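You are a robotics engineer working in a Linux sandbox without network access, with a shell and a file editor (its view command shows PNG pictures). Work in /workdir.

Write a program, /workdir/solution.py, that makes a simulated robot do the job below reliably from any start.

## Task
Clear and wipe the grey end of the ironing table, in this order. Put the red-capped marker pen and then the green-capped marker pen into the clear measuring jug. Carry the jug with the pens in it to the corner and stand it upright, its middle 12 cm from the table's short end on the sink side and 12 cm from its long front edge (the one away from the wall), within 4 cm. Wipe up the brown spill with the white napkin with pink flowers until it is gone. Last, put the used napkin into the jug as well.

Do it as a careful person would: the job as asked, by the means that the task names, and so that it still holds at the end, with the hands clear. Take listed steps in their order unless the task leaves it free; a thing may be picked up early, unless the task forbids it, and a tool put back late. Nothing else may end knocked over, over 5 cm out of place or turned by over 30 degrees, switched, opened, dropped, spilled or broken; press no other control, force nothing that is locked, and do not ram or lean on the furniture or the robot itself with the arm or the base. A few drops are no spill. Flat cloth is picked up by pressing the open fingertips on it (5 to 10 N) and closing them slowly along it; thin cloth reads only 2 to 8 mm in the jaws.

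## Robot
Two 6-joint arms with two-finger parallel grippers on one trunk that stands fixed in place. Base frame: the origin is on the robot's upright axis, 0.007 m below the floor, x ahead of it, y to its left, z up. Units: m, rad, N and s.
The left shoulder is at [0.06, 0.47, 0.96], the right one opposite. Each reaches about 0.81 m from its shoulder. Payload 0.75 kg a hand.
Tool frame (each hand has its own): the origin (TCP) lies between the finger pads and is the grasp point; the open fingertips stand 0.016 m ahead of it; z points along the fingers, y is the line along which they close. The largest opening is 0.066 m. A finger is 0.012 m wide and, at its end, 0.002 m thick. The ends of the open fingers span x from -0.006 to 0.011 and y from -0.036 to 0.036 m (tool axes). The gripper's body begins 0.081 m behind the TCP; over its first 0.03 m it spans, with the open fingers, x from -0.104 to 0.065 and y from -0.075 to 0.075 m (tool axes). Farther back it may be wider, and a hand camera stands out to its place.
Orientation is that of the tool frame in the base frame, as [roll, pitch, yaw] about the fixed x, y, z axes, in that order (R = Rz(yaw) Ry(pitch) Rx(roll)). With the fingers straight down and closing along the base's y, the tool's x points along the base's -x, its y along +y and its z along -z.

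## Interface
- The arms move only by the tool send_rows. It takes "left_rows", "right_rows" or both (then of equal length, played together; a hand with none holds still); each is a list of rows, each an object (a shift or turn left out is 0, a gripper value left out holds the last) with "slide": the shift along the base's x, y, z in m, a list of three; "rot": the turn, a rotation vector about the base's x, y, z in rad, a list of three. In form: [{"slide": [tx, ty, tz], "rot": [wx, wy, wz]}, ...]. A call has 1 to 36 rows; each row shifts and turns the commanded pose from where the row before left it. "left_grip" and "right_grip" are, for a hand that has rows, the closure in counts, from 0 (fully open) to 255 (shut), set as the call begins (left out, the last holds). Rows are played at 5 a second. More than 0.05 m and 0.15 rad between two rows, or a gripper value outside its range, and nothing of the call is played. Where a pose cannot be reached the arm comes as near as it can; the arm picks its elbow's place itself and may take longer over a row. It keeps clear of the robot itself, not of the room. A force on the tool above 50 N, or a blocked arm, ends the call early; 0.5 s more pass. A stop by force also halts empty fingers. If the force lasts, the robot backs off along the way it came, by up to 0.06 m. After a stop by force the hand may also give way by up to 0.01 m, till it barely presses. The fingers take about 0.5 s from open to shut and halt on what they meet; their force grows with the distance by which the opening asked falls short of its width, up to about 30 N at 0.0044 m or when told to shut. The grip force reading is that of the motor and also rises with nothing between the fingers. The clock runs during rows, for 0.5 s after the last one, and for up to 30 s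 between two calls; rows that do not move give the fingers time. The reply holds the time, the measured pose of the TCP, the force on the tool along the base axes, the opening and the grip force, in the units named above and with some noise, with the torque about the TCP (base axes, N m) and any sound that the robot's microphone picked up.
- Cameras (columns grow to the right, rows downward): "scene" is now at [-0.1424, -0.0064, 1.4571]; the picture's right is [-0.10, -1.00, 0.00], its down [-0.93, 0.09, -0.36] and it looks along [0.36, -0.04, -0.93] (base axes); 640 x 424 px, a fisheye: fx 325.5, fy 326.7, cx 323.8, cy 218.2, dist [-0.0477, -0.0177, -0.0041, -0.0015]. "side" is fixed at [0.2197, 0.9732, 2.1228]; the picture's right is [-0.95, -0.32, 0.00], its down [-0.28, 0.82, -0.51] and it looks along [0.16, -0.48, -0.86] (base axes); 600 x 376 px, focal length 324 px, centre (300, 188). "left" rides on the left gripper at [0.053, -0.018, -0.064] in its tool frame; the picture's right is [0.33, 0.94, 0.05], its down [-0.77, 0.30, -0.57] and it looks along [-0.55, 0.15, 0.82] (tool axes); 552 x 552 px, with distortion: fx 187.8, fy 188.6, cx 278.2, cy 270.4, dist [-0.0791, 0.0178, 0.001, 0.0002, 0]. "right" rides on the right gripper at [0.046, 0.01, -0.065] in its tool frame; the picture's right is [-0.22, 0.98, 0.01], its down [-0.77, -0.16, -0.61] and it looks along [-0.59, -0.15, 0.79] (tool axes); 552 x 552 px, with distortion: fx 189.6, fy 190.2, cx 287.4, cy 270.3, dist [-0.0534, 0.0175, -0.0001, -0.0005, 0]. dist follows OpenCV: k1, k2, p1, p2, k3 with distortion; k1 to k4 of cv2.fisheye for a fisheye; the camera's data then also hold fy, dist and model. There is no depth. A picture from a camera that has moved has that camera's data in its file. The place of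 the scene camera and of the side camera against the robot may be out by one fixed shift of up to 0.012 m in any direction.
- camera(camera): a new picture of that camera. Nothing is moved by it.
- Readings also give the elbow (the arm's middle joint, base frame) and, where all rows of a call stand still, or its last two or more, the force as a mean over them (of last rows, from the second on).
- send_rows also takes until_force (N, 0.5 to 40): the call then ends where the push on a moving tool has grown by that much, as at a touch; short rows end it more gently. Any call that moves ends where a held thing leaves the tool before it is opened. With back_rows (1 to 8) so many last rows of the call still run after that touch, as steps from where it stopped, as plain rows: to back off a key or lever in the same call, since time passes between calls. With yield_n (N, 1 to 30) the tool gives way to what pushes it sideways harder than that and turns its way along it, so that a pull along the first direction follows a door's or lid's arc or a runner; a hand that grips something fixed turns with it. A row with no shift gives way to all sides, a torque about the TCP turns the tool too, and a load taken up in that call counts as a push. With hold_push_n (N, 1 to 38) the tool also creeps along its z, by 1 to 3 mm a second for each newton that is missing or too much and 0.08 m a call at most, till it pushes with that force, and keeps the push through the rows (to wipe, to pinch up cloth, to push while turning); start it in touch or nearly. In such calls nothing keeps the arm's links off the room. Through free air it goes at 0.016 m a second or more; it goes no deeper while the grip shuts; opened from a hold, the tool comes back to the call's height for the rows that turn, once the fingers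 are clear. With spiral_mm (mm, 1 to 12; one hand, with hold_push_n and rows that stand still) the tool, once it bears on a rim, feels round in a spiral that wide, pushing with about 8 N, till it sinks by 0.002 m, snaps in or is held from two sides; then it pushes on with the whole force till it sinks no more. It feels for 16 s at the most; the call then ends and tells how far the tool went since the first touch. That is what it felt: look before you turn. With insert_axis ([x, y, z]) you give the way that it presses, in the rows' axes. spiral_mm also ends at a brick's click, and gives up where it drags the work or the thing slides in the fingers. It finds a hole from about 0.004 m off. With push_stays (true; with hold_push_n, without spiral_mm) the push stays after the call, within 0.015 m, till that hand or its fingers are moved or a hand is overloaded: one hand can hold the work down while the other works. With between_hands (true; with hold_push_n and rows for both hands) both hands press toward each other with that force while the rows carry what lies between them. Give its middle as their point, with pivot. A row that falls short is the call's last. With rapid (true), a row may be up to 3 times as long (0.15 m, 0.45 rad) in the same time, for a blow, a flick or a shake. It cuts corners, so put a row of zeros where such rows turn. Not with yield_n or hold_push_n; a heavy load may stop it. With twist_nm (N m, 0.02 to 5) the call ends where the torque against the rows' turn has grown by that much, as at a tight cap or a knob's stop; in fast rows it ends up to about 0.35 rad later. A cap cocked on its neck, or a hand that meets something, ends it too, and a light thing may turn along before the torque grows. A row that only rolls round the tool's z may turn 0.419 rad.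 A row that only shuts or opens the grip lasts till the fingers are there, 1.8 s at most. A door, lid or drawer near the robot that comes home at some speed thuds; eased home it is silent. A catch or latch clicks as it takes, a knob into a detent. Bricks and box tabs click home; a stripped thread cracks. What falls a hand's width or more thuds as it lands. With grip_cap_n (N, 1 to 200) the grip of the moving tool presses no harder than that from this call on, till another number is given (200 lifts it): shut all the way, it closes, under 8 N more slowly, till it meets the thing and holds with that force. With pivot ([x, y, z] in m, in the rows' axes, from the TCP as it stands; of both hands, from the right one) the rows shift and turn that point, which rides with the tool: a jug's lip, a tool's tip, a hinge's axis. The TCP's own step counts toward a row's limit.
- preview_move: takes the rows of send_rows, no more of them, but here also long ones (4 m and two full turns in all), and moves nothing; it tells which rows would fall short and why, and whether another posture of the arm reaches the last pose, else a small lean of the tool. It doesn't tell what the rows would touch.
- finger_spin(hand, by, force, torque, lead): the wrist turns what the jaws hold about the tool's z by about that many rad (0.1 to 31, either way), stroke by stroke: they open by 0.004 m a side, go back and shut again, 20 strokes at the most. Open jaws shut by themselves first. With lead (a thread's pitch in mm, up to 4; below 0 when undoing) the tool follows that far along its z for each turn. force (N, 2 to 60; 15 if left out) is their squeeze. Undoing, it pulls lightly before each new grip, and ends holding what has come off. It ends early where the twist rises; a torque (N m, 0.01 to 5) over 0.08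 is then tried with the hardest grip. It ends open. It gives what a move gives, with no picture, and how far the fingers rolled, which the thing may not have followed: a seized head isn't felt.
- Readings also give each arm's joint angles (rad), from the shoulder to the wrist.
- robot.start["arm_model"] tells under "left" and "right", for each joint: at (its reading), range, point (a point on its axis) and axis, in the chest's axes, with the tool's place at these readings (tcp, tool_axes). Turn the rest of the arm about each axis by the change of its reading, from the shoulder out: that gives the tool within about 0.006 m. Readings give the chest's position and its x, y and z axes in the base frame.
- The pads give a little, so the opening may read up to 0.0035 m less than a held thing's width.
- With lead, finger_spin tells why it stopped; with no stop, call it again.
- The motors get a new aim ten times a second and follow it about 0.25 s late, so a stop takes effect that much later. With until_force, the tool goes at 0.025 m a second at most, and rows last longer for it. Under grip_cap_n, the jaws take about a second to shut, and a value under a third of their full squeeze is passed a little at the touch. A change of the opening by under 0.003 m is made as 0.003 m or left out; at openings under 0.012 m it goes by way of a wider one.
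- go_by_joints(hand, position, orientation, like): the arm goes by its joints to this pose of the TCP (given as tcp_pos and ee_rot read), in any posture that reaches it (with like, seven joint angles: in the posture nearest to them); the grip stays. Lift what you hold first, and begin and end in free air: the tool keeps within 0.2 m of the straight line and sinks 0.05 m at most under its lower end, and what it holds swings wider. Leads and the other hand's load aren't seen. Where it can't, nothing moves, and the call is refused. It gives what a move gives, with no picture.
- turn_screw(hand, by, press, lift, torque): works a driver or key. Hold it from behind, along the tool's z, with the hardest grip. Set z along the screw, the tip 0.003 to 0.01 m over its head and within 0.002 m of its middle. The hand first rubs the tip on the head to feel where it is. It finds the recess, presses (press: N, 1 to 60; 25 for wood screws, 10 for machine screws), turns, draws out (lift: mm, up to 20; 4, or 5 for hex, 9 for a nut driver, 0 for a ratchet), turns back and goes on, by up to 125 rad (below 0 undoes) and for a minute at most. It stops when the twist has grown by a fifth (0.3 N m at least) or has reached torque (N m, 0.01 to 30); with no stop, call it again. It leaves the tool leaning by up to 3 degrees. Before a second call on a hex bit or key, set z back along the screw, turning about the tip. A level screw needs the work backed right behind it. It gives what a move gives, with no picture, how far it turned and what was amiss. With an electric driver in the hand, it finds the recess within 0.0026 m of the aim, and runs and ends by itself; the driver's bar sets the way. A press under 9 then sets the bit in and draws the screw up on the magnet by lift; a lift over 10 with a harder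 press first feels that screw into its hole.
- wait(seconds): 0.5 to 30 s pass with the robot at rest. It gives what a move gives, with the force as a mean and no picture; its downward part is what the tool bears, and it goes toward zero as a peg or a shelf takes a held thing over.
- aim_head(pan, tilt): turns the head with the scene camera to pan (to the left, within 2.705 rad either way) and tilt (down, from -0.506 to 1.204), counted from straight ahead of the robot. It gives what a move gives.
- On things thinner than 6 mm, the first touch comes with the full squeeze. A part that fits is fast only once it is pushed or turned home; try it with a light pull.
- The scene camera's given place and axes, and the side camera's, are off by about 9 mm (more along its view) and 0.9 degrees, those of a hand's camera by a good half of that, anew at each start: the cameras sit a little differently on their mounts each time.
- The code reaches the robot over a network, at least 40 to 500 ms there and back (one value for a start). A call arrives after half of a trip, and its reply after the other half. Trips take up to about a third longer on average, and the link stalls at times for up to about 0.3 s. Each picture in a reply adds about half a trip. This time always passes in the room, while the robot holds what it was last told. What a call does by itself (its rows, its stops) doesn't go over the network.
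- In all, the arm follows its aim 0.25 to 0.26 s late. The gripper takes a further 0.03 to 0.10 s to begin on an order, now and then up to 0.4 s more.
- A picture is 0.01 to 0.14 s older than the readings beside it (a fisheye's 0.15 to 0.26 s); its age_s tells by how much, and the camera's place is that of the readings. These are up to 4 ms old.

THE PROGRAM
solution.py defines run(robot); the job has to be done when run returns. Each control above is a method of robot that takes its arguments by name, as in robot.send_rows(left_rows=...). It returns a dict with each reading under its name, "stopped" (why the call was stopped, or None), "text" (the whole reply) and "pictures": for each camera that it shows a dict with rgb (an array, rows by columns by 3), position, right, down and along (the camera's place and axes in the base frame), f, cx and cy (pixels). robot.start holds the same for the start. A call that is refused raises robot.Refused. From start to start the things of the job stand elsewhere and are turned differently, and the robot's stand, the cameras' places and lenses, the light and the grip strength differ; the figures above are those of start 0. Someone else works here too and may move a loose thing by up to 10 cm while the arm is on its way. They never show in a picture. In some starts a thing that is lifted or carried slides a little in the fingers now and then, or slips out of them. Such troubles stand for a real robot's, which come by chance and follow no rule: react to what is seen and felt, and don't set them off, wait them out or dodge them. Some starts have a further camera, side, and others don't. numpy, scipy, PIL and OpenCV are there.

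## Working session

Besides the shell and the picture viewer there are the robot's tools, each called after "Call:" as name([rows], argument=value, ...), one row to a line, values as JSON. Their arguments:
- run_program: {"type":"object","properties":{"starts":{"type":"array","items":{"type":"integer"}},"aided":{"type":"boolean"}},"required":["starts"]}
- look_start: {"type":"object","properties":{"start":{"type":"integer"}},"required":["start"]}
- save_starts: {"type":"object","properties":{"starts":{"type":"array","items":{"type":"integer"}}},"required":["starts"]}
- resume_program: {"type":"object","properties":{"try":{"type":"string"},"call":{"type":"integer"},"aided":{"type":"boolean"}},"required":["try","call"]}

Start 0 reads:
time: 0.0
left_tcp_pos: [0.3277, 0.3641, 1.1462]
left_ee_rot: [3.136, -0.009, 3.141]
left_force: [-0.8, 1.0, -1.2]
left_wrist_torque: [0.0, -0.07, -0.02]
left_gripper_width: 0.0659
left_grasp_force: 0.1
left_joint angles: [0.377, -0.194, 0.0, 1.494, -0.002, 1.852, 0.377]
left_elbow: [0.061, 0.47, 1.266]
right_tcp_pos: [0.3952, -0.4703, 1.0356]
right_ee_rot: [-3.14, -0.012, 3.14]
right_force: [0.1, 0.5, 0.0]
right_wrist_torque: [0.02, 0.03, -0.02]
right_gripper_width: 0.0659
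right_grasp_force: 0.1
right_joint angles: [0.0, -0.068, 0.0, 1.733, -0.002, 1.491, 0.002]
right_elbow: [0.0992, -0.47, 1.2631]
chest position: [-0.0001, 0.0, 0.9598]
chest axes: [[1.0, 0.0, 0.0], [0.0, 1.0, 0.0], [0.0, 0.0, 1.0]]
head pan, tilt: [-0.099, 1.201]
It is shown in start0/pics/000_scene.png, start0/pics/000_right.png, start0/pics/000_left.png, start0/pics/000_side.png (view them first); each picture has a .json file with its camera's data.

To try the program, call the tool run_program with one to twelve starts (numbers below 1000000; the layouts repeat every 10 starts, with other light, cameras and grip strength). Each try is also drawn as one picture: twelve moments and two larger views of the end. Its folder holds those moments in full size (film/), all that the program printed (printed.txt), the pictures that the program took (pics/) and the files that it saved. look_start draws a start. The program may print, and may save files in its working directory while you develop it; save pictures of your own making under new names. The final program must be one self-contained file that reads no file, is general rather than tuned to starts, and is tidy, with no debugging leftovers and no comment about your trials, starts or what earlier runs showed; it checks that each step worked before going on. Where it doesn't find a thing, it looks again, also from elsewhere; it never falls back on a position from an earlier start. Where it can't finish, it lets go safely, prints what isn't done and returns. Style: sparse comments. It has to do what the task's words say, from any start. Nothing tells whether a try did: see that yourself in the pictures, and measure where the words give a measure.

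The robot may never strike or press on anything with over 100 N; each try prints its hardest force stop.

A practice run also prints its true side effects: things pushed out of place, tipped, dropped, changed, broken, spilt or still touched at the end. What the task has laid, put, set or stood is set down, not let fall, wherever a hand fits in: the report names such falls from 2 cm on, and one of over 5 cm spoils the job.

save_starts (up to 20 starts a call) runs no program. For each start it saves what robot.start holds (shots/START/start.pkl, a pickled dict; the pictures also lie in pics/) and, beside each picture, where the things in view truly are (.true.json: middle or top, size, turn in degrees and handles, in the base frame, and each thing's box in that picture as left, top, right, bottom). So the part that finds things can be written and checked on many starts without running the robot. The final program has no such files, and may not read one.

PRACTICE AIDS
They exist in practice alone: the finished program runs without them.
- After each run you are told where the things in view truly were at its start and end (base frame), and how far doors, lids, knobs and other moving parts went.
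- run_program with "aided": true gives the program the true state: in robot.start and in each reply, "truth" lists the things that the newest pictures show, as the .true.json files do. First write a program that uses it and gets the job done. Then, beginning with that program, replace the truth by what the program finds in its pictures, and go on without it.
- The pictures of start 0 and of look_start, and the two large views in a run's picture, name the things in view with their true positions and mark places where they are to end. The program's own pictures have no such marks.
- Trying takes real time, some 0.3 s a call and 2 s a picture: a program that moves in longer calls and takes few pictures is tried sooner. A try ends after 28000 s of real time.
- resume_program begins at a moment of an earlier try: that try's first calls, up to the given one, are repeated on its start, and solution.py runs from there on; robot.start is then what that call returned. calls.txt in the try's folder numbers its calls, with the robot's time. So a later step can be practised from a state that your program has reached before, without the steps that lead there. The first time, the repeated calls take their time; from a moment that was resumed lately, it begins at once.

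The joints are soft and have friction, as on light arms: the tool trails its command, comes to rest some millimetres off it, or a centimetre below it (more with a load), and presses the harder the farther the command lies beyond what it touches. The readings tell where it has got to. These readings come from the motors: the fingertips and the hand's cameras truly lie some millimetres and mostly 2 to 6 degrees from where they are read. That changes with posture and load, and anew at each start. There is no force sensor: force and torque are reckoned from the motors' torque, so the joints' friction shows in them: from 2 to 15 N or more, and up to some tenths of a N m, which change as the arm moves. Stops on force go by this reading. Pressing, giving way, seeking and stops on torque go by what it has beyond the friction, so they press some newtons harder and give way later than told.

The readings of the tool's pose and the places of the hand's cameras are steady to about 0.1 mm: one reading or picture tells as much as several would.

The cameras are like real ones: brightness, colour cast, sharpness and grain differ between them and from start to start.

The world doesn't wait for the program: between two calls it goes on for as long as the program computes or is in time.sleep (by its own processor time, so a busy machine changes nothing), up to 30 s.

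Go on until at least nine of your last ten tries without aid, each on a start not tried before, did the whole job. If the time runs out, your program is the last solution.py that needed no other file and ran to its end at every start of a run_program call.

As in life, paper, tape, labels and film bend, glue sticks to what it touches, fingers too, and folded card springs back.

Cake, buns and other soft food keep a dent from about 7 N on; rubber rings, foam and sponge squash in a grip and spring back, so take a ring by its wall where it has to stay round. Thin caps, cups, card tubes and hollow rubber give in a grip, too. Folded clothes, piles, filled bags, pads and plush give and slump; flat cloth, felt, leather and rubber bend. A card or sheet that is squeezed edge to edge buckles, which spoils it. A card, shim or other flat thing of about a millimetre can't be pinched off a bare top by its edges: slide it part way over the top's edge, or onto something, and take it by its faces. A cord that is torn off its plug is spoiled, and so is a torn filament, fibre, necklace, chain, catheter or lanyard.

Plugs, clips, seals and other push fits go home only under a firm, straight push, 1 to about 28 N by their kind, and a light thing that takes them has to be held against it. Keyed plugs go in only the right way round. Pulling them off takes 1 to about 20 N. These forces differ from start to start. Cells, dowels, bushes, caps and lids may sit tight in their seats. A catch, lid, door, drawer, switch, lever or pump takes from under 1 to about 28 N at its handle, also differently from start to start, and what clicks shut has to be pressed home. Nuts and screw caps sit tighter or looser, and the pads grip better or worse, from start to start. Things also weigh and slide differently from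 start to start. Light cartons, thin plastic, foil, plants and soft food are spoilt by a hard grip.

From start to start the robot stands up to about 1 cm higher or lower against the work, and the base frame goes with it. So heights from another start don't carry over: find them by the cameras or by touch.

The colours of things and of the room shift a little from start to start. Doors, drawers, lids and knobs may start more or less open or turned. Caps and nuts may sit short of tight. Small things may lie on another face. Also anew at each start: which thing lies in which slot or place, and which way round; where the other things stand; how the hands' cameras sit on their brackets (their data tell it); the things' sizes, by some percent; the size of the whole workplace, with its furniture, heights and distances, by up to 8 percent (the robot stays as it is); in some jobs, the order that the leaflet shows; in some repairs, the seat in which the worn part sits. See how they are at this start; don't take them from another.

```bash
cd /workdir; ls -laR . | head -60; cat start0/pics/*.json; nproc; free -g; python3 -c "import cv2,scipy,numpy,sys;print(cv2.__version__,scipy.__version__,numpy.__version__,sys.version)"; pip list 2>/dev/null
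```

```text
.:
total 16
drwxr-xr-x  4 agent agent 4096 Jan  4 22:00 .
drwxr-xr-x 22 root  root  4096 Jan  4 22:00 ..
drwxr-xr-x  2 agent agent 4096 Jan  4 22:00 pics
drwxr-xr-x  3 agent agent 4096 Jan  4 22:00 start0

./pics:
total 8
drwxr-xr-x 2 agent agent 4096 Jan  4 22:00 .
drwxr-xr-x 4 agent agent 4096 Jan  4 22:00 ..

./start0:
total 12
drwxr-xr-x 3 agent agent 4096 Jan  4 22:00 .
drwxr-xr-x 4 agent agent 4096 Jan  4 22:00 ..
drwxr-xr-x 2 agent agent 4096 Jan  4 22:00 pics

./start0/pics:
total 1468
drwxr-xr-x 2 agent agent   4096 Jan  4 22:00 .
drwxr-xr-x 3 agent agent   4096 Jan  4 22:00 ..
-rw-r--r-- 1 agent agent    273 Jan  1  1970 000_left.json
-rw-r--r-- 1 agent agent 450691 Jan  1  1970 000_left.png
-rw-r--r-- 1 agent agent    279 Jan  1  1970 000_right.json
-rw-r--r-- 1 agent agent 323250 Jan  1  1970 000_right.png
-rw-r--r-- 1 agent agent    279 Jan  1  1970 000_scene.json
-rw-r--r-- 1 agent agent 362278 Jan  1  1970 000_scene.png
-rw-r--r-- 1 agent agent    198 Jan  1  1970 000_side.json
-rw-r--r-- 1 agent agent 331871 Jan  1  1970 000_side.png
{"position": [0.2759, 0.3453, 1.2098], "right": [-0.333, 0.942, -0.0414], "down": [0.7723, 0.2977, 0.5613], "along": [0.541, 0.1549, -0.8266], "f": 187.8, "cx": 278.2, "cy": 270.4, "fy": 188.6, "dist": [-0.0791, 0.0178, 0.001, 0.0002, 0], "model": "radial", "age_s": 0.023}{"position": [0.3501, -0.4593, 1.1012], "right": [0.2215, 0.9749, -0.0198], "down": [0.7803, -0.165, 0.6033], "along": [0.585, -0.1492, -0.7973], "f": 189.6, "cx": 287.4, "cy": 270.3, "fy": 190.2, "dist": [-0.0534, 0.0175, -0.0001, -0.0005, 0], "model": "radial", "age_s": 0.046}{"position": [-0.1424, -0.0064, 1.4571], "right": [-0.0987, -0.9951, 0.0], "down": [-0.9275, 0.0919, -0.3624], "along": [0.3606, -0.0357, -0.932], "f": 325.5, "cx": 323.8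, "cy": 218.2, "fy": 326.7, "dist": [-0.0477, -0.0177, -0.0041, -0.0015], "model": "fisheye", "age_s": 0.166}{"position": [0.2197, 0.9732, 2.1228], "right": [-0.9458, -0.3246, 0.0], "down": [-0.2798, 0.8151, -0.5073], "along": [0.1647, -0.4799, -0.8617], "f": 323.9, "cx": 300.0, "cy": 188.0, "age_s": 0.07}2
               total        used        free      shared  buff/cache   available
Mem:               3           0           3           0           0           3
Swap:              0           0           0
4.12.0 1.16.1 2.3.5 3.13.15 (main, Aug  5 2026, 12:25:43) [GCC 15.3.0]
```

View /workdir/start0/pics/000_scene.png

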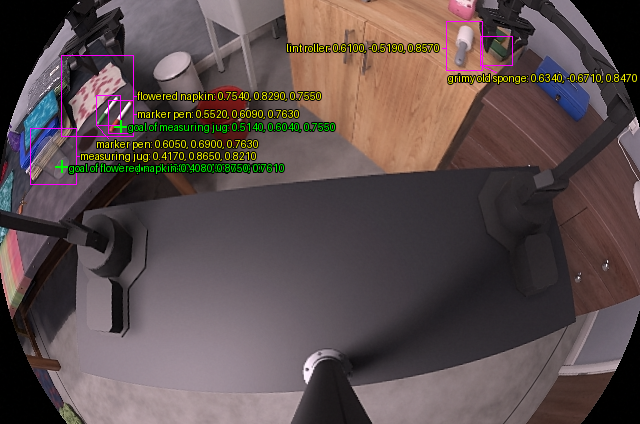

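View /workdir/start0/pics/000_right.png

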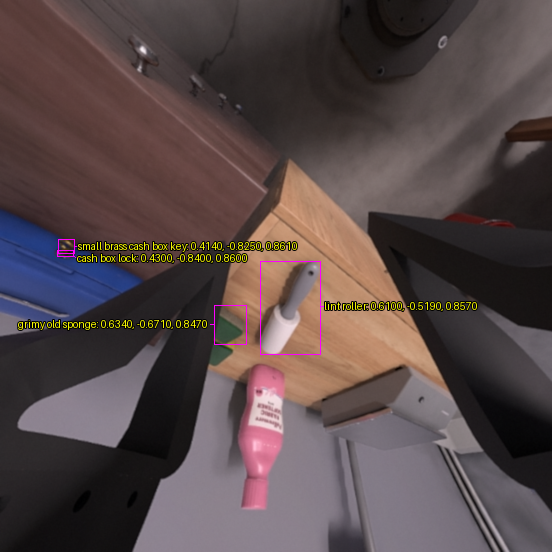

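View /workdir/start0/pics/000_left.png

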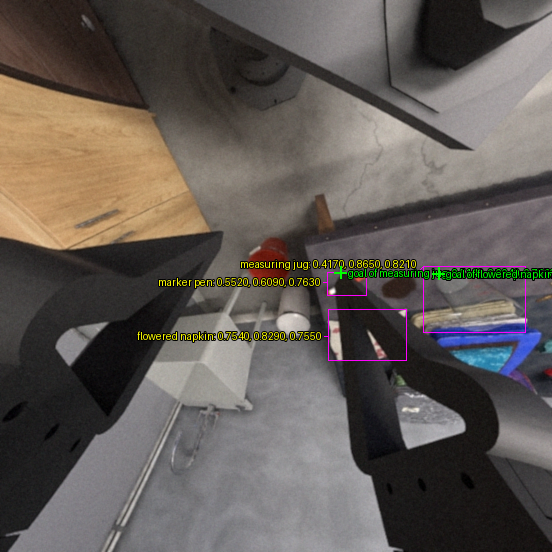

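View /workdir/start0/pics/000_side.png

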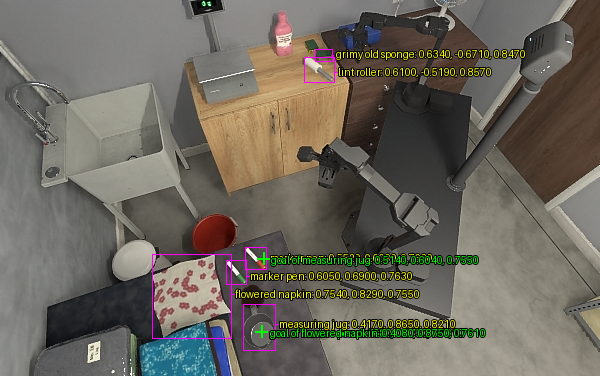

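Call:
save_starts(starts=[0,1,2,3,4,5,6,7,8,9,10,11,12,13,14,15,16,17,18,19])

```text
shots/0: start.pkl, pics/000_scene.true.json, pics/000_right.true.json, pics/000_left.true.json, pics/000_side.true.json
shots/1: start.pkl, pics/000_scene.true.json, pics/000_right.true.json, pics/000_left.true.json, pics/000_side.true.json
shots/2: start.pkl, pics/000_scene.true.json, pics/000_right.true.json, pics/000_left.true.json, pics/000_side.true.json
shots/3: start.pkl, pics/000_scene.true.json, pics/000_right.true.json, pics/000_left.true.json, pics/000_side.true.json
shots/4: start.pkl, pics/000_scene.true.json, pics/000_right.true.json, pics/000_left.true.json, pics/000_side.true.json
shots/5: start.pkl, pics/000_scene.true.json, pics/000_right.true.json, pics/000_left.true.json, pics/000_side.true.json
shots/6: start.pkl, pics/000_scene.true.json, pics/000_right.true.json, pics/000_left.true.json, pics/000_side.true.json
shots/7: start.pkl, pics/000_scene.true.json, pics/000_right.true.json, pics/000_left.true.json, pics/000_side.true.json
shots/8: start.pkl, pics/000_scene.true.json, pics/000_right.true.json, pics/000_left.true.json, pics/000_side.true.json
shots/9: start.pkl, pics/000_scene.true.json, pics/000_right.true.json, pics/000_left.true.json, pics/000_side.true.json
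shots/10: start.pkl, pics/000_scene.true.json, pics/000_right.true.json, pics/000_left.true.json, pics/000_side.true.json
shots/11: start.pkl, pics/000_scene.true.json, pics/000_right.true.json, pics/000_left.true.json, pics/000_side.true.json
shots/12: start.pkl, pics/000_scene.true.json, pics/000_right.true.json, pics/000_left.true.json, pics/000_side.true.json
shots/13: start.pkl, pics/000_scene.true.json, pics/000_right.true.json, pics/000_left.true.json, pics/000_side.true.json
shots/14: start.pkl, pics/000_scene.true.json, pics/000_right.true.json, pics/000_left.true.json, pics/000_side.true.json
shots/15: start.pkl, pics/000_scene.true.json, pics/000_right.true.json, pics/000_left.true.json, pics/000_side.true.json
shots/16: start.pkl, pics/000_scene.true.json, pics/000_right.true.json, pics/000_left.true.json, pics/000_side.true.json
shots/17: start.pkl, pics/000_scene.true.json, pics/000_right.true.json, pics/000_left.true.json, pics/000_side.true.json
shots/18: start.pkl, pics/000_scene.true.json, pics/000_right.true.json, pics/000_left.true.json, pics/000_side.true.json
shots/19: start.pkl, pics/000_scene.true.json, pics/000_right.true.json, pics/000_left.true.json, pics/000_side.true.json
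```

```bash
cd /workdir; ls shots/0/pics; cat shots/0/pics/000_side.true.json; echo; python3 -c "
import pickle,pprint
s=pickle.load(open('shots/0/start.pkl','rb'))
for k,v in s.items():
    if k=='pictures':
        for c,p in v.items(): print(c,{a:(b.shape if a=='rgb' else b) for a,b in p.items()})
    else: print(k); pprint.pprint(v,width=200)
"
python3 -c "
import json,pickle
for i in range(20):
    s=pickle.load(open(f'shots/{i}/start.pkl','rb'))
    print(i,list(s['pictures']),s['left_tcp_pos'],s['left_ee_rot'],s['right_tcp_pos'],s['head pan, tilt'], s['chest position'])
"
```

```text
000_left.json
000_left.png
000_left.true.json
000_right.json
000_right.png
000_right.true.json
000_scene.json
000_scene.png
000_scene.true.json
000_side.json
000_side.png
000_side.true.json
{"time_s": 0.0, "things": [{"name": "marker pen", "centre": [0.552, 0.609, 0.763], "size": [0.124, 0.019, 0.017], "yaw": 153.0, "tilt": 0, "foot_top_z": [0.755, 0.771], "box": [245, 247, 266, 269]}, {"name": "measuring jug", "centre": [0.417, 0.865, 0.821], "size": [0.159, 0.11, 0.133], "yaw": -51.0, "tilt": 0, "foot_top_z": [0.755, 0.888], "handles": [[0.462, 0.807, 0.828]], "box": [243, 304, 275, 350]}, {"name": "marker pen", "centre": [0.605, 0.69, 0.763], "size": [0.124, 0.019, 0.017], "yaw": 152.0, "tilt": 0, "foot_top_z": [0.755, 0.771], "box": [226, 260, 246, 284]}, {"name": "grey table corner", "top": [0.457, 0.706, 0.755], "size": [0.383, 0.23], "yaw": -51.0}, {"name": "flowered napkin", "centre": [0.754, 0.829, 0.755], "corners": [[0.932, 0.814, 0.755], [0.762, 1.009, 0.755], [0.557, 0.841, 0.755], [0.727, 0.646, 0.756]], "top_z": 0.758, "own_corners": [[0.557, 0.841, 0.755], [0.727, 0.646, 0.756], [0.932, 0.814, 0.755], [0.762, 1.009, 0.755]], "lies_open": 1.0, "box": [152, 254, 231, 338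]}, {"name": "lint roller", "centre": [0.61, -0.519, 0.857], "size": [0.218, 0.052, 0.052], "yaw": -31.0, "tilt": 0, "foot_top_z": [0.831, 0.883], "handles": [[0.562, -0.489, 0.857]], "box": [304, 57, 334, 82]}, {"name": "grimy old sponge", "centre": [0.634, -0.671, 0.847], "corners": [[0.658, -0.625, 0.848], [0.583, -0.666, 0.834], [0.61, -0.717, 0.848], [0.686, -0.676, 0.859]], "top_z": 0.862, "box": [315, 49, 332, 61]}, {"name": "small brass cash box key", "centre": [0.414, -0.825, 0.861], "size": [0.026, 0.022, 0.005], "yaw": -51.0, "tilt": 0, "foot_top_z": [0.858, 0.864]}, {"name": "cash box lock", "centre": [0.43, -0.84, 0.86], "handles": [[0.413, -0.824, 0.861]], "moves": "turns", "axis": [0.62, -0.78, 0.0], "pivot": [0.425, -0.839, 0.861], "now": -0.0, "shut_open": [0.0, 90.0]}]}
stopped
None
text
('time: 0.0\n'
 'left_tcp_pos: [0.3277, 0.3641, 1.1462]\n'
 'left_ee_rot: [3.136, -0.009, 3.141]\n'
 'left_force: [-0.8, 1.0, -1.2]\n'
 'left_wrist_torque: [0.0, -0.07, -0.02]\n'
 'left_gripper_width: 0.0659\n'
 'left_grasp_force: 0.1\n'
 'left_joint angles: [0.377, -0.194, 0.0, 1.494, -0.002, 1.852, 0.377]\n'
 'left_elbow: [0.061, 0.47, 1.266]\n'
 'right_tcp_pos: [0.3952, -0.4703, 1.0356]\n'
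 'right_ee_rot: [-3.14, -0.012, 3.14]\n'
 'right_force: [0.1, 0.5, 0.0]\n'
 'right_wrist_torque: [0.02, 0.03, -0.02]\n'
 'right_gripper_width: 0.0659\n'
 'right_grasp_force: 0.1\n'
 'right_joint angles: [0.0, -0.068, 0.0, 1.733, -0.002, 1.491, 0.002]\n'
 'right_elbow: [0.0992, -0.47, 1.2631]\n'
 'chest position: [-0.0001, 0.0, 0.9598]\n'
 'chest axes: [[1.0, 0.0, 0.0], [0.0, 1.0, 0.0], [0.0, 0.0, 1.0]]\n'
 'head pan, tilt: [-0.099, 1.201]')
time
0.0
left_tcp_pos
[0.3277, 0.3641, 1.1462]
left_ee_rot
[3.136, -0.009, 3.141]
left_force
[-0.8, 1.0, -1.2]
left_wrist_torque
[0.0, -0.07, -0.02]
left_gripper_width
0.0659
left_grasp_force
0.1
left_joint angles
[0.377, -0.194, 0.0, 1.494, -0.002, 1.852, 0.377]
left_elbow
[0.061, 0.47, 1.266]
right_tcp_pos
[0.3952, -0.4703, 1.0356]
right_ee_rot
[-3.14, -0.012, 3.14]
right_force
[0.1, 0.5, 0.0]
right_wrist_torque
[0.02, 0.03, -0.02]
right_gripper_width
0.0659
right_grasp_force
0.1
right_joint angles
[0.0, -0.068, 0.0, 1.733, -0.002, 1.491, 0.002]
right_elbow
[0.0992, -0.47, 1.2631]
chest position
[-0.0001, 0.0, 0.9598]
chest axes
[[1.0, 0.0, 0.0], [0.0, 1.0, 0.0], [0.0, 0.0, 1.0]]
head pan, tilt
[-0.099, 1.201]
scene {'position': array([-0.1424, -0.0064,  1.4571]), 'right': array([-0.0987, -0.9951,  0.    ]), 'down': array([-0.9275,  0.0919, -0.3624]), 'along': array([ 0.3606, -0.0357, -0.932 ]), 'f': 325.5, 'cx': 323.8, 'cy': 218.2, 'fy': 326.7, 'dist': array([-0.0477, -0.0177, -0.0041, -0.0015]), 'model': 'fisheye', 'age_s': 0.166, 'rgb': (424, 640, 3)}
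right {'position': array([ 0.3501, -0.4593,  1.1012]), 'right': array([ 0.2215,  0.9749, -0.0198]), 'down': array([ 0.7803, -0.165 ,  0.6033]), 'along': array([ 0.585 , -0.1492, -0.7973]), 'f': 189.6, 'cx': 287.4, 'cy': 270.3, 'fy': 190.2, 'dist': array([-0.0534,  0.0175, -0.0001, -0.0005,  0.    ]), 'model': 'radial', 'age_s': 0.046, 'rgb': (552, 552, 3)}
left {'position': array([0.2759, 0.3453, 1.2098]), 'right': array([-0.333 ,  0.942 , -0.0414]), 'down': array([0.7723, 0.2977, 0.5613]), 'along': array([ 0.541 ,  0.1549, -0.8266]), 'f': 187.8, 'cx': 278.2, 'cy': 270.4, 'fy': 188.6, 'dist': array([-0.0791,  0.0178,  0.001 ,  0.0002,  0.    ]), 'model': 'radial', 'age_s': 0.023, 'rgb': (552, 552, 3)}
side {'position': array([0.2197, 0.9732, 2.1228]), 'right': array([-0.9458, -0.3246,  0.    ]), 'down': array([-0.2798,  0.8151, -0.5073]), 'along': array([ 0.1647, -0.4799, -0.8617]), 'f': 323.9, 'cx': 300.0, 'cy': 188.0, 'age_s': 0.07, 'rgb': (376, 600, 3)}
arm_model
{'left': {'at': [0.37734, -0.19338, 0.0, 1.49487, -0.00087, 1.85127, 0.37717],
          'axis': [[0.0, 0.0, -1.0], [0.3685, 0.9296, 0.0], [0.0, 0.0, 0.0], [0.3685, 0.9296, 0.0], [-0.8961, 0.3552, -0.2661], [0.3683, 0.9297, 0.0009], [0.01, -0.0049, 0.9999]],
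          'point': [[0.06, 0.47, -0.048], [0.06, 0.47, 0.0], [0.06, 0.47, 0.0], [0.0607, 0.4697, 0.3059], [0.2399, 0.3987, 0.3591], [0.3296, 0.3631, 0.3857], [0.3285, 0.3637, 0.281]],
          'range': [[-3.05433, 3.05433], [-1.81514, 1.22173], [0.0, 0.0], [0.03491, 3.10669], [-3.05433, 3.05433], [-1.8326, 2.19911], [-3.05433, 3.05433]],
          'slides': [False, False, False, False, False, False, False],
          'tcp': [0.3276, 0.3641, 0.186],
          'tool_axes': [[-1.0, -0.0009, 0.0092], [-0.0008, 1.0, 0.0049], [-0.0092, 0.0049, -0.9999]]},
 'right': {'at': [0.00052, -0.06789, 0.0, 1.73224, -0.00209, 1.48981, 0.00192],
           'axis': [[0.0, 0.0, 1.0], [-0.0005, 1.0, 0.0], [0.0, 0.0, 0.0], [-0.0005, 1.0, 0.0], [0.9956, 0.0005, -0.0935], [-0.0007, 1.0, -0.0021], [-0.0126, -0.0021, -0.9999]],
           'point': [[0.06, -0.47, -0.0481], [0.06, -0.47, 0.0], [0.06, -0.47, 0.0], [0.0991, -0.47, 0.3033], [0.2982, -0.4699, 0.2846], [0.3978, -0.4698, 0.2753], [0.3964, -0.4701, 0.1706]],
           'range': [[-3.05433, 3.05433], [-1.81514, 1.22173], [0.0, 0.0], [0.03491, 3.10669], [-3.05433, 3.05433], [-1.8326, 2.19911], [-3.05433, 3.05433]],
           'slides': [False, False, False, False, False, False, False],
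           'tcp': [0.3953, -0.4703, 0.0756],
           'tool_axes': [[-0.9999, 0.0021, 0.0118], [0.0021, 1.0, -0.0021], [-0.0118, -0.0021, -0.9999]]}}
0 ['scene', 'right', 'left', 'side'] [0.3277, 0.3641, 1.1462] [3.136, -0.009, 3.141] [0.3952, -0.4703, 1.0356] [-0.099, 1.201] [-0.0001, 0.0, 0.9598]
1 ['scene', 'right', 'left', 'side'] [0.3169, 0.3372, 1.118] [3.136, -0.007, -3.14] [0.3952, -0.4693, 1.0361] [0.052, 0.691] [-0.0002, -0.0, 0.9599]
2 ['scene', 'right', 'left', 'side'] [0.3405, 0.4865, 1.1655] [3.141, -0.01, 3.14] [0.3002, -0.4699, 1.1573] [-0.042, 0.487] [0.0001, -0.0001, 0.96]
3 ['scene', 'right', 'left', 'side'] [0.3008, 0.3715, 1.1764] [3.138, -0.01, -3.141] [0.3, -0.4701, 1.158] [-0.131, 0.401] [0.0001, -0.0002, 0.9601]
4 ['scene', 'right', 'left', 'side'] [0.2484, 0.377, 1.0914] [3.139, -0.007, -3.142] [0.2997, -0.4695, 1.1577] [-0.014, 0.553] [0.0001, 0.0, 0.9601]
5 ['scene', 'right', 'left', 'side'] [0.2699, 0.3203, 1.1905] [3.136, -0.007, -3.141] [0.3002, -0.4692, 1.1573] [0.068, 0.391] [-0.0, -0.0, 0.9601]
6 ['scene', 'right', 'left', 'side'] [0.3169, 0.4045, 1.0904] [3.14, -0.009, -3.141] [0.395, -0.4702, 1.0358] [0.166, 0.998] [-0.0001, 0.0001, 0.96]
7 ['scene', 'right', 'left', 'side'] [0.3177, 0.3467, 1.1068] [3.138, -0.01, 3.14] [0.3954, -0.4709, 1.0366] [0.014, 1.065] [0.0002, 0.0001, 0.96]
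8 ['scene', 'right', 'left', 'side'] [0.2902, 0.3021, 1.1401] [3.133, -0.007, -3.141] [0.3952, -0.4695, 1.0358] [-0.052, 0.492] [0.0001, -0.0002, 0.9599]
9 ['scene', 'right', 'left', 'side'] [0.2931, 0.3444, 1.1731] [3.138, -0.009, -3.141] [0.3006, -0.4695, 1.1571] [0.012, 1.054] [-0.0, -0.0, 0.9599]
10 ['scene', 'right', 'left', 'side'] [0.2954, 0.4021, 1.1857] [3.14, -0.007, -3.14] [0.3954, -0.4702, 1.0356] [-0.08, 1.051] [-0.0001, 0.0, 0.96]
11 ['scene', 'right', 'left', 'side'] [0.2747, 0.3168, 1.1762] [3.136, -0.005, 3.142] [0.3954, -0.4693, 1.0362] [0.047, 0.606] [0.0001, 0.0002, 0.9601]
12 ['scene', 'right', 'left', 'side'] [0.2736, 0.3579, 1.1858] [3.136, -0.011, 3.141] [0.3004, -0.4699, 1.1574] [0.04, 1.201] [0.0, -0.0001, 0.9599]
13 ['scene', 'right', 'left', 'side'] [0.2997, 0.4308, 1.1975] [3.138, -0.01, 3.14] [0.3, -0.4702, 1.158] [-0.089, 1.201] [0.0001, -0.0001, 0.9598]
14 ['scene', 'right', 'left', 'side'] [0.2664, 0.3577, 1.129] [3.138, -0.009, 3.141] [0.3001, -0.4699, 1.1577] [0.028, 0.806] [0.0002, 0.0002, 0.9599]
15 ['scene', 'right', 'left', 'side'] [0.2778, 0.3578, 1.1658] [3.138, -0.007, 3.142] [0.3003, -0.4692, 1.1571] [0.157, 1.201] [-0.0001, 0.0002, 0.9601]
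16 ['scene', 'right', 'left', 'side'] [0.2863, 0.3053, 1.1728] [3.136, -0.009, -3.141] [0.395, -0.4702, 1.0358] [0.168, 0.874] [0.0, 0.0, 0.96]
17 ['scene', 'right', 'left', 'side'] [0.2463, 0.3756, 1.1112] [3.138, -0.009, -3.142] [0.3955, -0.471, 1.0365] [0.098, 1.201] [0.0001, 0.0, 0.9601]
18 ['scene', 'right', 'left', 'side'] [0.2848, 0.3875, 1.1458] [3.136, -0.009, 3.142] [0.3953, -0.4698, 1.0359] [0.007, 1.201] [-0.0, 0.0001, 0.9601]
19 ['scene', 'right', 'left', 'side'] [0.307, 0.3844, 1.1732] [3.14, -0.011, 3.14] [0.3005, -0.4696, 1.157] [0.016, 1.201] [-0.0, -0.0, 0.96]
```

```bash
cd /workdir; mkdir -p dev; cat > dev/truth.py <<'E'
import json,glob,sys
for i in map(int,sys.argv[1:]):
    seen={}
    for f in sorted(glob.glob(f'shots/{i}/pics/*.true.json')):
        for t in json.load(open(f))['things']:
            t.pop('box',None); t.pop('own_corners',None)
            seen[json.dumps(t)]=t
    print('==',i)
    for t in sorted(seen.values(),key=lambda t:t['name']):
        if any(k in t['name'] for k in('lint','sponge','cash')):continue
        print('  ',' '.join(f'{v}' for k,v in t.items()))
E
python3 dev/truth.py $(seq 0 19)
python3 -c "
from PIL import Image
for b in (0,10):
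  W=Image.new('RGB',(1800,376*4))
  for i in range(10):
    W.paste(Image.open(f'shots/{i+b}/pics/000_side.png'),(600*(i%3),376*(i//3)))
  W.save(f'dev/side{b}.png')
"
```

```text
== 0
   flowered napkin [0.754, 0.829, 0.755] [[0.932, 0.814, 0.755], [0.762, 1.009, 0.755], [0.557, 0.841, 0.755], [0.727, 0.646, 0.756]] 0.758 1.0
   grey table corner [0.457, 0.706, 0.755] [0.383, 0.23] -51.0
   marker pen [0.552, 0.609, 0.763] [0.124, 0.019, 0.017] 153.0 0 [0.755, 0.771]
   marker pen [0.605, 0.69, 0.763] [0.124, 0.019, 0.017] 152.0 0 [0.755, 0.771]
   measuring jug [0.417, 0.865, 0.821] [0.159, 0.11, 0.133] -51.0 0 [0.755, 0.888] [[0.462, 0.807, 0.828]]
== 1
   flowered napkin [0.557, 0.918, 0.747] [[0.735, 0.94, 0.747], [0.527, 1.096, 0.747], [0.36, 0.889, 0.747], [0.568, 0.732, 0.747]] 0.75 1.0
   grey table corner [0.291, 0.736, 0.746] [0.384, 0.231] -40.0
   marker pen [0.442, 0.667, 0.755] [0.134, 0.02, 0.018] 142.0 0 [0.746, 0.764]
   marker pen [0.446, 0.752, 0.755] [0.134, 0.02, 0.018] -11.0 0 [0.746, 0.764]
   measuring jug [0.235, 0.878, 0.818] [0.172, 0.119, 0.144] -52.0 0 [0.746, 0.89] [[0.284, 0.815, 0.825]]
== 2
   flowered napkin [0.694, 0.985, 0.816] [[0.89, 0.978, 0.816], [0.693, 1.182, 0.816], [0.477, 0.987, 0.816], [0.675, 0.783, 0.816]] 0.819 1.0
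   grey table corner [0.376, 0.834, 0.815] [0.42, 0.252] -49.0
   marker pen [0.509, 0.711, 0.825] [0.152, 0.023, 0.02] 164.0 0 [0.815, 0.836]
   marker pen [0.562, 0.805, 0.825] [0.152, 0.023, 0.02] 146.0 0 [0.815, 0.836]
   measuring jug [0.288, 1.013, 0.897] [0.195, 0.135, 0.163] -152.0 0 [0.815, 0.978] [[0.208, 0.97, 0.905]]
== 3
   flowered napkin [0.672, 0.864, 0.828] [[0.869, 0.853, 0.828], [0.675, 1.064, 0.828], [0.453, 0.872, 0.828], [0.648, 0.661, 0.828]] 0.831 1.0
   grey table corner [0.347, 0.719, 0.827] [0.423, 0.254] -50.0
   marker pen [0.5, 0.582, 0.837] [0.151, 0.023, 0.02] 99.0 0 [0.827, 0.847]
   marker pen [0.525, 0.664, 0.837] [0.151, 0.023, 0.02] -49.0 0 [0.827, 0.847]
   measuring jug [0.274, 0.881, 0.908] [0.194, 0.134, 0.162] -171.0 0 [0.827, 0.989] [[0.185, 0.867, 0.916]]
== 4
   flowered napkin [0.603, 0.905, 0.764] [[0.785, 0.914, 0.764], [0.587, 1.088, 0.764], [0.403, 0.892, 0.764], [0.6, 0.718, 0.765]] 0.768 1.0
   grey table corner [0.321, 0.743, 0.764] [0.389, 0.233] -44.0
   marker pen [0.454, 0.637, 0.772] [0.131, 0.02, 0.017] -37.0 0 [0.764, 0.781]
   marker pen [0.516, 0.707, 0.772] [0.131, 0.02, 0.017] 127.0 0 [0.764, 0.781]
   measuring jug [0.259, 0.897, 0.834] [0.167, 0.116, 0.14] -44.0 0 [0.764, 0.904] [[0.315, 0.843, 0.841]]
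== 5
   flowered napkin [0.646, 0.963, 0.754] [[0.825, 0.977, 0.754], [0.624, 1.142, 0.754], [0.449, 0.942, 0.754], [0.65, 0.777, 0.754]] 0.757 1.0
   grey table corner [0.373, 0.792, 0.753] [0.384, 0.23] -42.0
   marker pen [0.485, 0.73, 0.762] [0.134, 0.02, 0.018] -42.0 0 [0.753, 0.771]
   marker pen [0.53, 0.806, 0.762] [0.134, 0.02, 0.018] -158.0 0 [0.753, 0.771]
   measuring jug [0.308, 0.941, 0.825] [0.171, 0.119, 0.143] -42.0 0 [0.753, 0.897] [[0.367, 0.888, 0.832]]
== 6
   flowered napkin [0.676, 0.964, 0.738] [[0.849, 0.988, 0.738], [0.645, 1.137, 0.738], [0.485, 0.933, 0.738], [0.69, 0.783, 0.739]] 0.742 1.0
   grey table corner [0.419, 0.783, 0.738] [0.374, 0.225] -39.0
   marker pen [0.558, 0.724, 0.746] [0.123, 0.019, 0.016] -15.0 0 [0.738, 0.754]
   marker pen [0.579, 0.787, 0.746] [0.123, 0.019, 0.016] -39.0 0 [0.738, 0.754]
   measuring jug [0.319, 0.93, 0.804] [0.158, 0.11, 0.132] -142.0 0 [0.738, 0.87] [[0.261, 0.884, 0.811]]
== 7
   flowered napkin [0.623, 0.89, 0.731] [[0.798, 0.9, 0.731], [0.606, 1.066, 0.731], [0.43, 0.875, 0.731], [0.622, 0.709, 0.731]] 0.734 1.0
   grey table corner [0.352, 0.73, 0.73] [0.375, 0.225] -43.0
   marker pen [0.477, 0.626, 0.739] [0.137, 0.021, 0.018] -45.0 0 [0.73, 0.749]
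   marker pen [0.5, 0.732, 0.739] [0.137, 0.021, 0.018] 157.0 0 [0.73, 0.749]
   measuring jug [0.258, 0.898, 0.804] [0.175, 0.121, 0.147] 133.0 0 [0.73, 0.877] [[0.203, 0.958, 0.811]]
== 8
   flowered napkin [0.641, 0.836, 0.735] [[0.818, 0.83, 0.735], [0.639, 1.014, 0.735], [0.445, 0.838, 0.735], [0.624, 0.653, 0.735]] 0.738 1.0
   grey table corner [0.353, 0.699, 0.734] [0.379, 0.228] -49.0
   marker pen [0.485, 0.602, 0.743] [0.129, 0.019, 0.017] -58.0 0 [0.734, 0.751]
   marker pen [0.531, 0.671, 0.743] [0.129, 0.019, 0.017] -22.0 0 [0.734, 0.751]
   measuring jug [0.288, 0.862, 0.803] [0.165, 0.114, 0.138] -81.0 0 [0.734, 0.872] [[0.3, 0.786, 0.81]]
== 9
   flowered napkin [0.582, 0.966, 0.828] [[0.781, 0.977, 0.828], [0.563, 1.166, 0.828], [0.362, 0.95, 0.828], [0.581, 0.76, 0.829]] 0.831 1.0
   grey table corner [0.274, 0.785, 0.828] [0.427, 0.256] -44.0
   marker pen [0.394, 0.719, 0.837] [0.147, 0.022, 0.02] 164.0 0 [0.828, 0.847]
   marker pen [0.466, 0.788, 0.837] [0.147, 0.022, 0.02] -61.0 0 [0.828, 0.847]
   measuring jug [0.205, 0.953, 0.907] [0.189, 0.131, 0.158] -44.0 0 [0.828, 0.986] [[0.269, 0.893, 0.915]]
== 10
   flowered napkin [0.754, 0.829, 0.755] [[0.932, 0.814, 0.755], [0.762, 1.009, 0.755], [0.557, 0.841, 0.755], [0.727, 0.646, 0.756]] 0.758 1.0
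   grey table corner [0.457, 0.706, 0.755] [0.383, 0.23] -51.0
   marker pen [0.552, 0.609, 0.763] [0.124, 0.019, 0.017] 153.0 0 [0.755, 0.771]
   marker pen [0.605, 0.69, 0.763] [0.124, 0.019, 0.017] 152.0 0 [0.755, 0.771]
   measuring jug [0.417, 0.865, 0.821] [0.159, 0.11, 0.133] -51.0 0 [0.755, 0.888] [[0.462, 0.807, 0.828]]
== 11
   flowered napkin [0.557, 0.918, 0.747] [[0.735, 0.94, 0.747], [0.527, 1.096, 0.747], [0.36, 0.889, 0.747], [0.568, 0.732, 0.747]] 0.75 1.0
   grey table corner [0.291, 0.736, 0.746] [0.384, 0.231] -40.0
   marker pen [0.442, 0.667, 0.755] [0.134, 0.02, 0.018] 142.0 0 [0.746, 0.764]
   marker pen [0.446, 0.752, 0.755] [0.134, 0.02, 0.018] -11.0 0 [0.746, 0.764]
   measuring jug [0.235, 0.878, 0.818] [0.172, 0.119, 0.144] -52.0 0 [0.746, 0.89] [[0.284, 0.815, 0.825]]
== 12
   flowered napkin [0.694, 0.985, 0.816] [[0.89, 0.978, 0.816], [0.693, 1.182, 0.816], [0.477, 0.987, 0.816], [0.675, 0.783, 0.816]] 0.819 1.0
   grey table corner [0.376, 0.834, 0.815] [0.42, 0.252] -49.0
   marker pen [0.509, 0.711, 0.825] [0.152, 0.023, 0.02] 164.0 0 [0.815, 0.836]
   marker pen [0.562, 0.805, 0.825] [0.152, 0.023, 0.02] 146.0 0 [0.815, 0.836]
   measuring jug [0.288, 1.013, 0.897] [0.195, 0.135, 0.163] -152.0 0 [0.815, 0.978] [[0.208, 0.97, 0.905]]
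== 13
   flowered napkin [0.672, 0.864, 0.828] [[0.869, 0.853, 0.828], [0.675, 1.064, 0.828], [0.453, 0.872, 0.828], [0.648, 0.661, 0.828]] 0.831 1.0
   grey table corner [0.347, 0.719, 0.827] [0.423, 0.254] -50.0
   marker pen [0.5, 0.582, 0.837] [0.151, 0.023, 0.02] 99.0 0 [0.827, 0.847]
   marker pen [0.525, 0.664, 0.837] [0.151, 0.023, 0.02] -49.0 0 [0.827, 0.847]
   measuring jug [0.274, 0.881, 0.908] [0.194, 0.134, 0.162] -171.0 0 [0.827, 0.989] [[0.185, 0.867, 0.916]]
== 14
   flowered napkin [0.603, 0.905, 0.764] [[0.785, 0.914, 0.764], [0.587, 1.088, 0.764], [0.403, 0.892, 0.764], [0.6, 0.718, 0.765]] 0.768 1.0
   grey table corner [0.321, 0.743, 0.764] [0.389, 0.233] -44.0
   marker pen [0.454, 0.637, 0.772] [0.131, 0.02, 0.017] -37.0 0 [0.764, 0.781]
   marker pen [0.516, 0.707, 0.772] [0.131, 0.02, 0.017] 127.0 0 [0.764, 0.781]
   measuring jug [0.259, 0.897, 0.834] [0.167, 0.116, 0.14] -44.0 0 [0.764, 0.904] [[0.315, 0.843, 0.841]]
== 15
   flowered napkin [0.646, 0.963, 0.754] [[0.825, 0.977, 0.754], [0.624, 1.142, 0.754], [0.449, 0.942, 0.754], [0.65, 0.777, 0.754]] 0.757 1.0
   grey table corner [0.373, 0.792, 0.753] [0.384, 0.23] -42.0
   marker pen [0.485, 0.73, 0.762] [0.134, 0.02, 0.018] -42.0 0 [0.753, 0.771]
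   marker pen [0.53, 0.806, 0.762] [0.134, 0.02, 0.018] -158.0 0 [0.753, 0.771]
   measuring jug [0.308, 0.941, 0.825] [0.171, 0.119, 0.143] -42.0 0 [0.753, 0.897] [[0.367, 0.888, 0.832]]
== 16
   flowered napkin [0.676, 0.964, 0.738] [[0.849, 0.988, 0.738], [0.645, 1.137, 0.738], [0.485, 0.933, 0.738], [0.69, 0.783, 0.739]] 0.742 1.0
   grey table corner [0.419, 0.783, 0.738] [0.374, 0.225] -39.0
   marker pen [0.558, 0.724, 0.746] [0.123, 0.019, 0.016] -15.0 0 [0.738, 0.754]
   marker pen [0.579, 0.787, 0.746] [0.123, 0.019, 0.016] -39.0 0 [0.738, 0.754]
   measuring jug [0.319, 0.93, 0.804] [0.158, 0.11, 0.132] -142.0 0 [0.738, 0.87] [[0.261, 0.884, 0.811]]
== 17
   flowered napkin [0.623, 0.89, 0.731] [[0.798, 0.9, 0.731], [0.606, 1.066, 0.731], [0.43, 0.875, 0.731], [0.622, 0.709, 0.731]] 0.734 1.0
   grey table corner [0.352, 0.73, 0.73] [0.375, 0.225] -43.0
   marker pen [0.477, 0.626, 0.739] [0.137, 0.021, 0.018] -45.0 0 [0.73, 0.749]
   marker pen [0.5, 0.732, 0.739] [0.137, 0.021, 0.018] 157.0 0 [0.73, 0.749]
   measuring jug [0.258, 0.898, 0.804] [0.175, 0.121, 0.147] 133.0 0 [0.73, 0.877] [[0.203, 0.958, 0.811]]
== 18
   flowered napkin [0.641, 0.836, 0.735] [[0.818, 0.83, 0.735], [0.639, 1.014, 0.735], [0.445, 0.838, 0.735], [0.624, 0.653, 0.735]] 0.738 1.0
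   grey table corner [0.353, 0.699, 0.734] [0.379, 0.228] -49.0
   marker pen [0.485, 0.602, 0.743] [0.129, 0.019, 0.017] -58.0 0 [0.734, 0.751]
   marker pen [0.531, 0.671, 0.743] [0.129, 0.019, 0.017] -22.0 0 [0.734, 0.751]
   measuring jug [0.288, 0.862, 0.803] [0.165, 0.114, 0.138] -81.0 0 [0.734, 0.872] [[0.3, 0.786, 0.81]]
== 19
   flowered napkin [0.582, 0.966, 0.828] [[0.781, 0.977, 0.828], [0.563, 1.166, 0.828], [0.362, 0.95, 0.828], [0.581, 0.76, 0.829]] 0.831 1.0
   grey table corner [0.274, 0.785, 0.828] [0.427, 0.256] -44.0
   marker pen [0.394, 0.719, 0.837] [0.147, 0.022, 0.02] 164.0 0 [0.828, 0.847]
   marker pen [0.466, 0.788, 0.837] [0.147, 0.022, 0.02] -61.0 0 [0.828, 0.847]
   measuring jug [0.205, 0.953, 0.907] [0.189, 0.131, 0.158] -44.0 0 [0.828, 0.986] [[0.269, 0.893, 0.915]]
```

View /workdir/dev/side0.png

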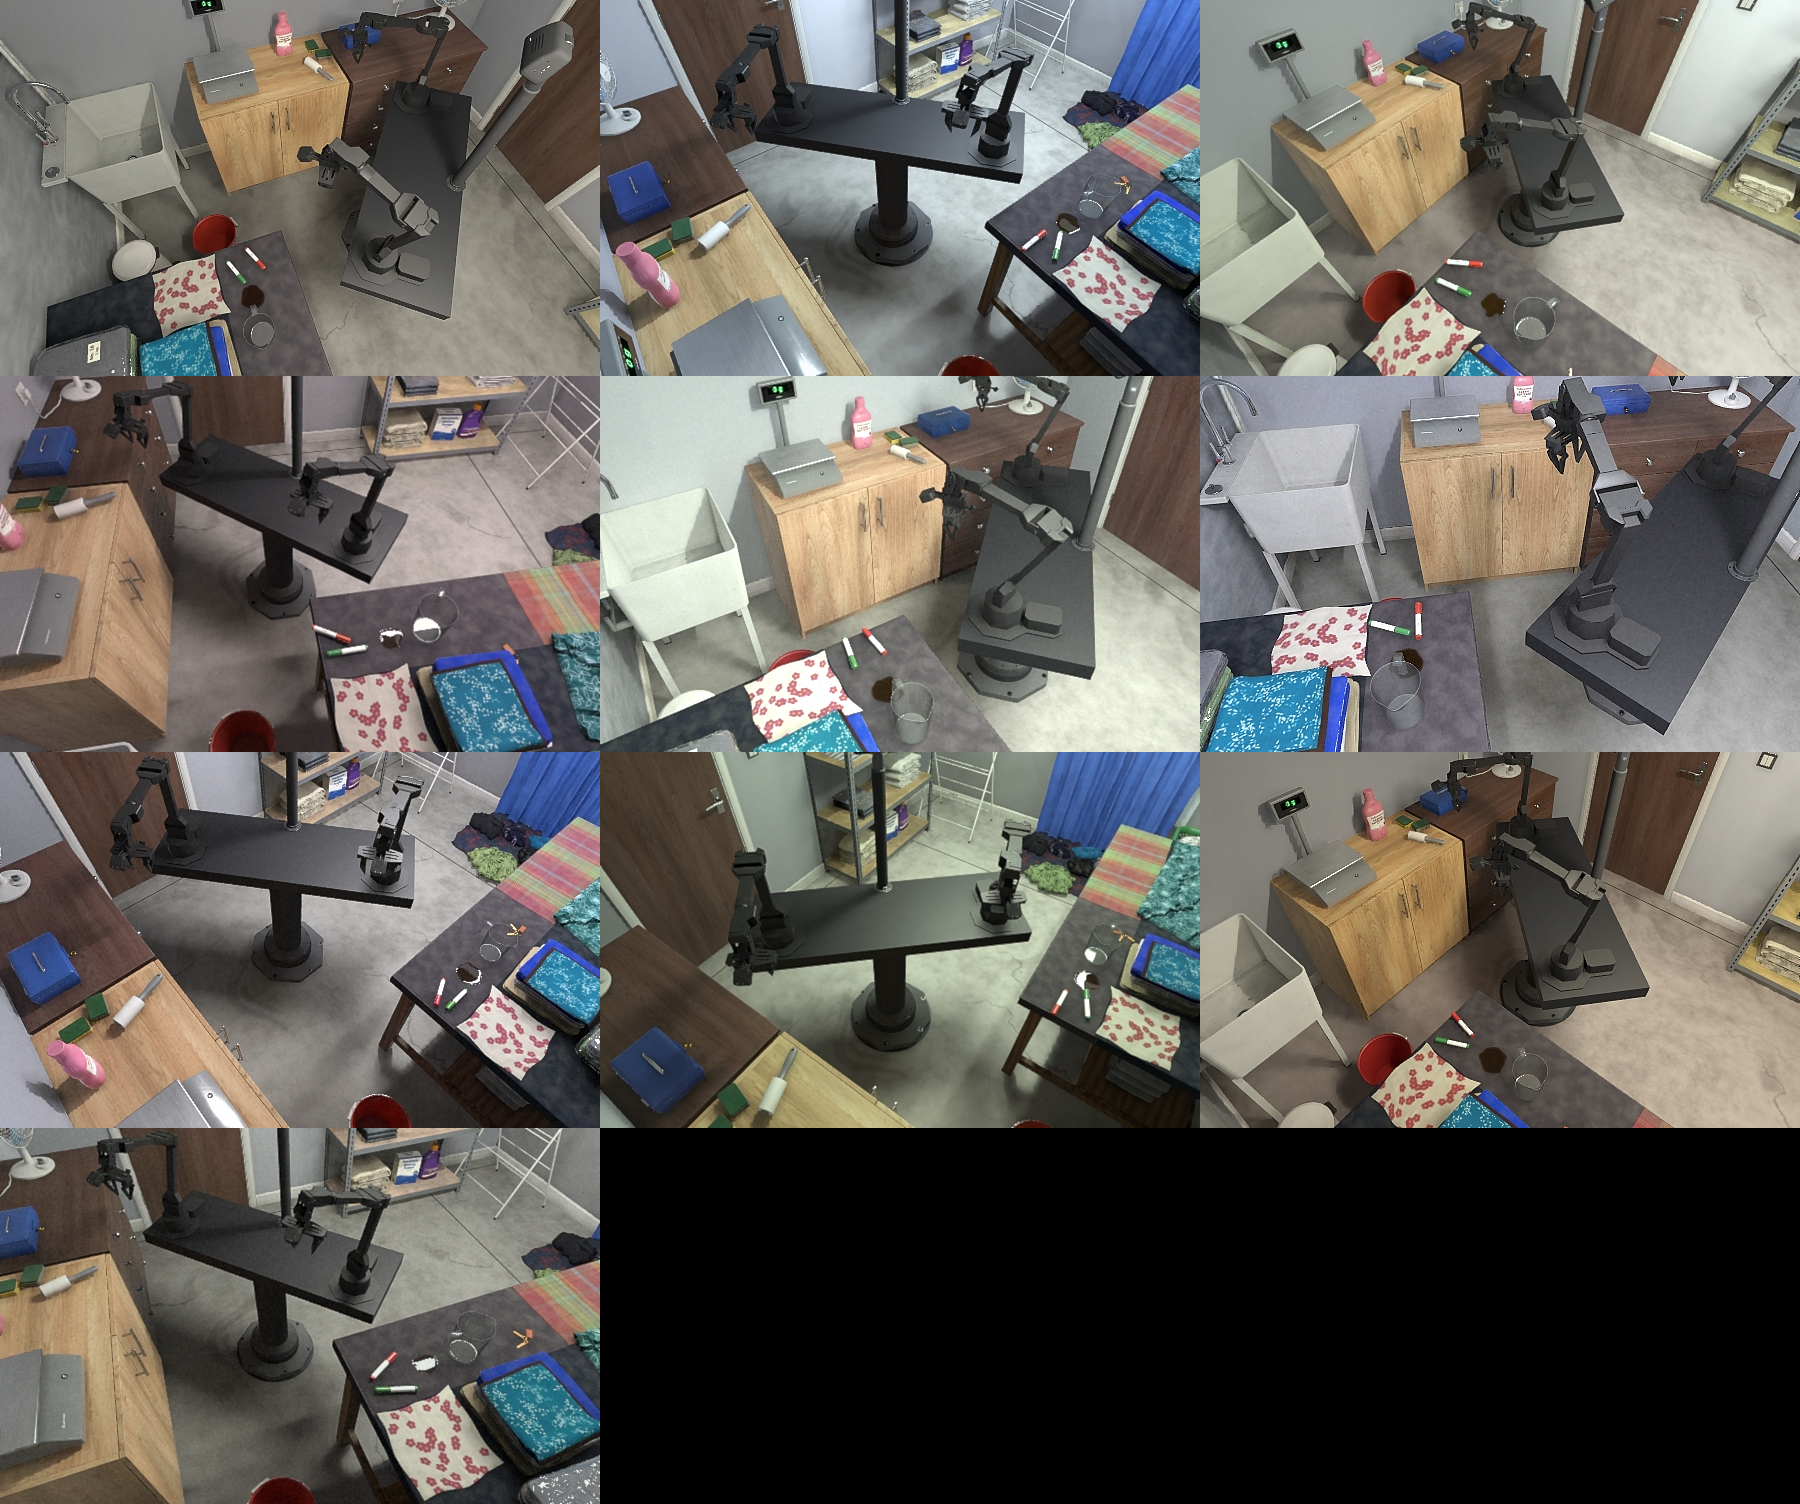

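```bash
cd /workdir; cat > solution.py <<'E'
import numpy as np, os, pickle, time
from scipy.spatial.transform import Rotation as Rot

def Rdown(az, tilt=0, roll=0):
    return (Rot.from_euler('z', az) * Rot.from_euler('y', -tilt) * Rot.from_matrix(np.diag([-1., 1, -1])) * Rot.from_euler('z', roll))

def run(robot):
    print(os.getcwd(), os.listdir('.'), [a for a in dir(robot) if not a.startswith('_')])
    s = robot.start
    P = np.array(s['left_tcp_pos']); R = Rot.from_euler('xyz', s['left_ee_rot'])
    def move(p, r):
        nonlocal P, R
        d = np.array(p) - P; w = (r * R.inv()).as_rotvec()
        n = int(max(np.linalg.norm(d) / 0.03, np.linalg.norm(w) / 0.12)) + 1
        t=time.time()
        o = robot.send_rows(left_rows=[dict(slide=list(d / n), rot=list(w / n))] * n + [dict(slide=[0,0,0])]*2)
        P, R = np.array(p), r
        print('cmd', p, r.as_euler('xyz').round(3), list(o['pictures']), time.time()-t); print(o['text'])
        return o
    o = robot.aim_head(pan=0.95, tilt=0.62); print(o['text'], list(o['pictures']))
    o = robot.camera(camera='scene'); print(o['text'], list(o.keys()))
    for az, r, z, tilt in [(0.7, 0.35, 1.15, -0.3), (0.7, 0.45, 1.1, -0.5), (1.0, 0.42, 1.05, -0.3), (0.4, 0.42, 1.0, -0.3), (0.4, 0.45, 0.9, 0)]:
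        o = move([0.06 + r * np.cos(az), 0.47 + r * np.sin(az), z], Rdown(az, tilt))
        o = robot.camera(camera='left')
    print(o.get('truth'))
    o = robot.camera(camera='scene')
    o = robot.preview_move(left_rows=[dict(slide=[0.3,0,0])]); print(o)
E
```

```text
(no output)
```

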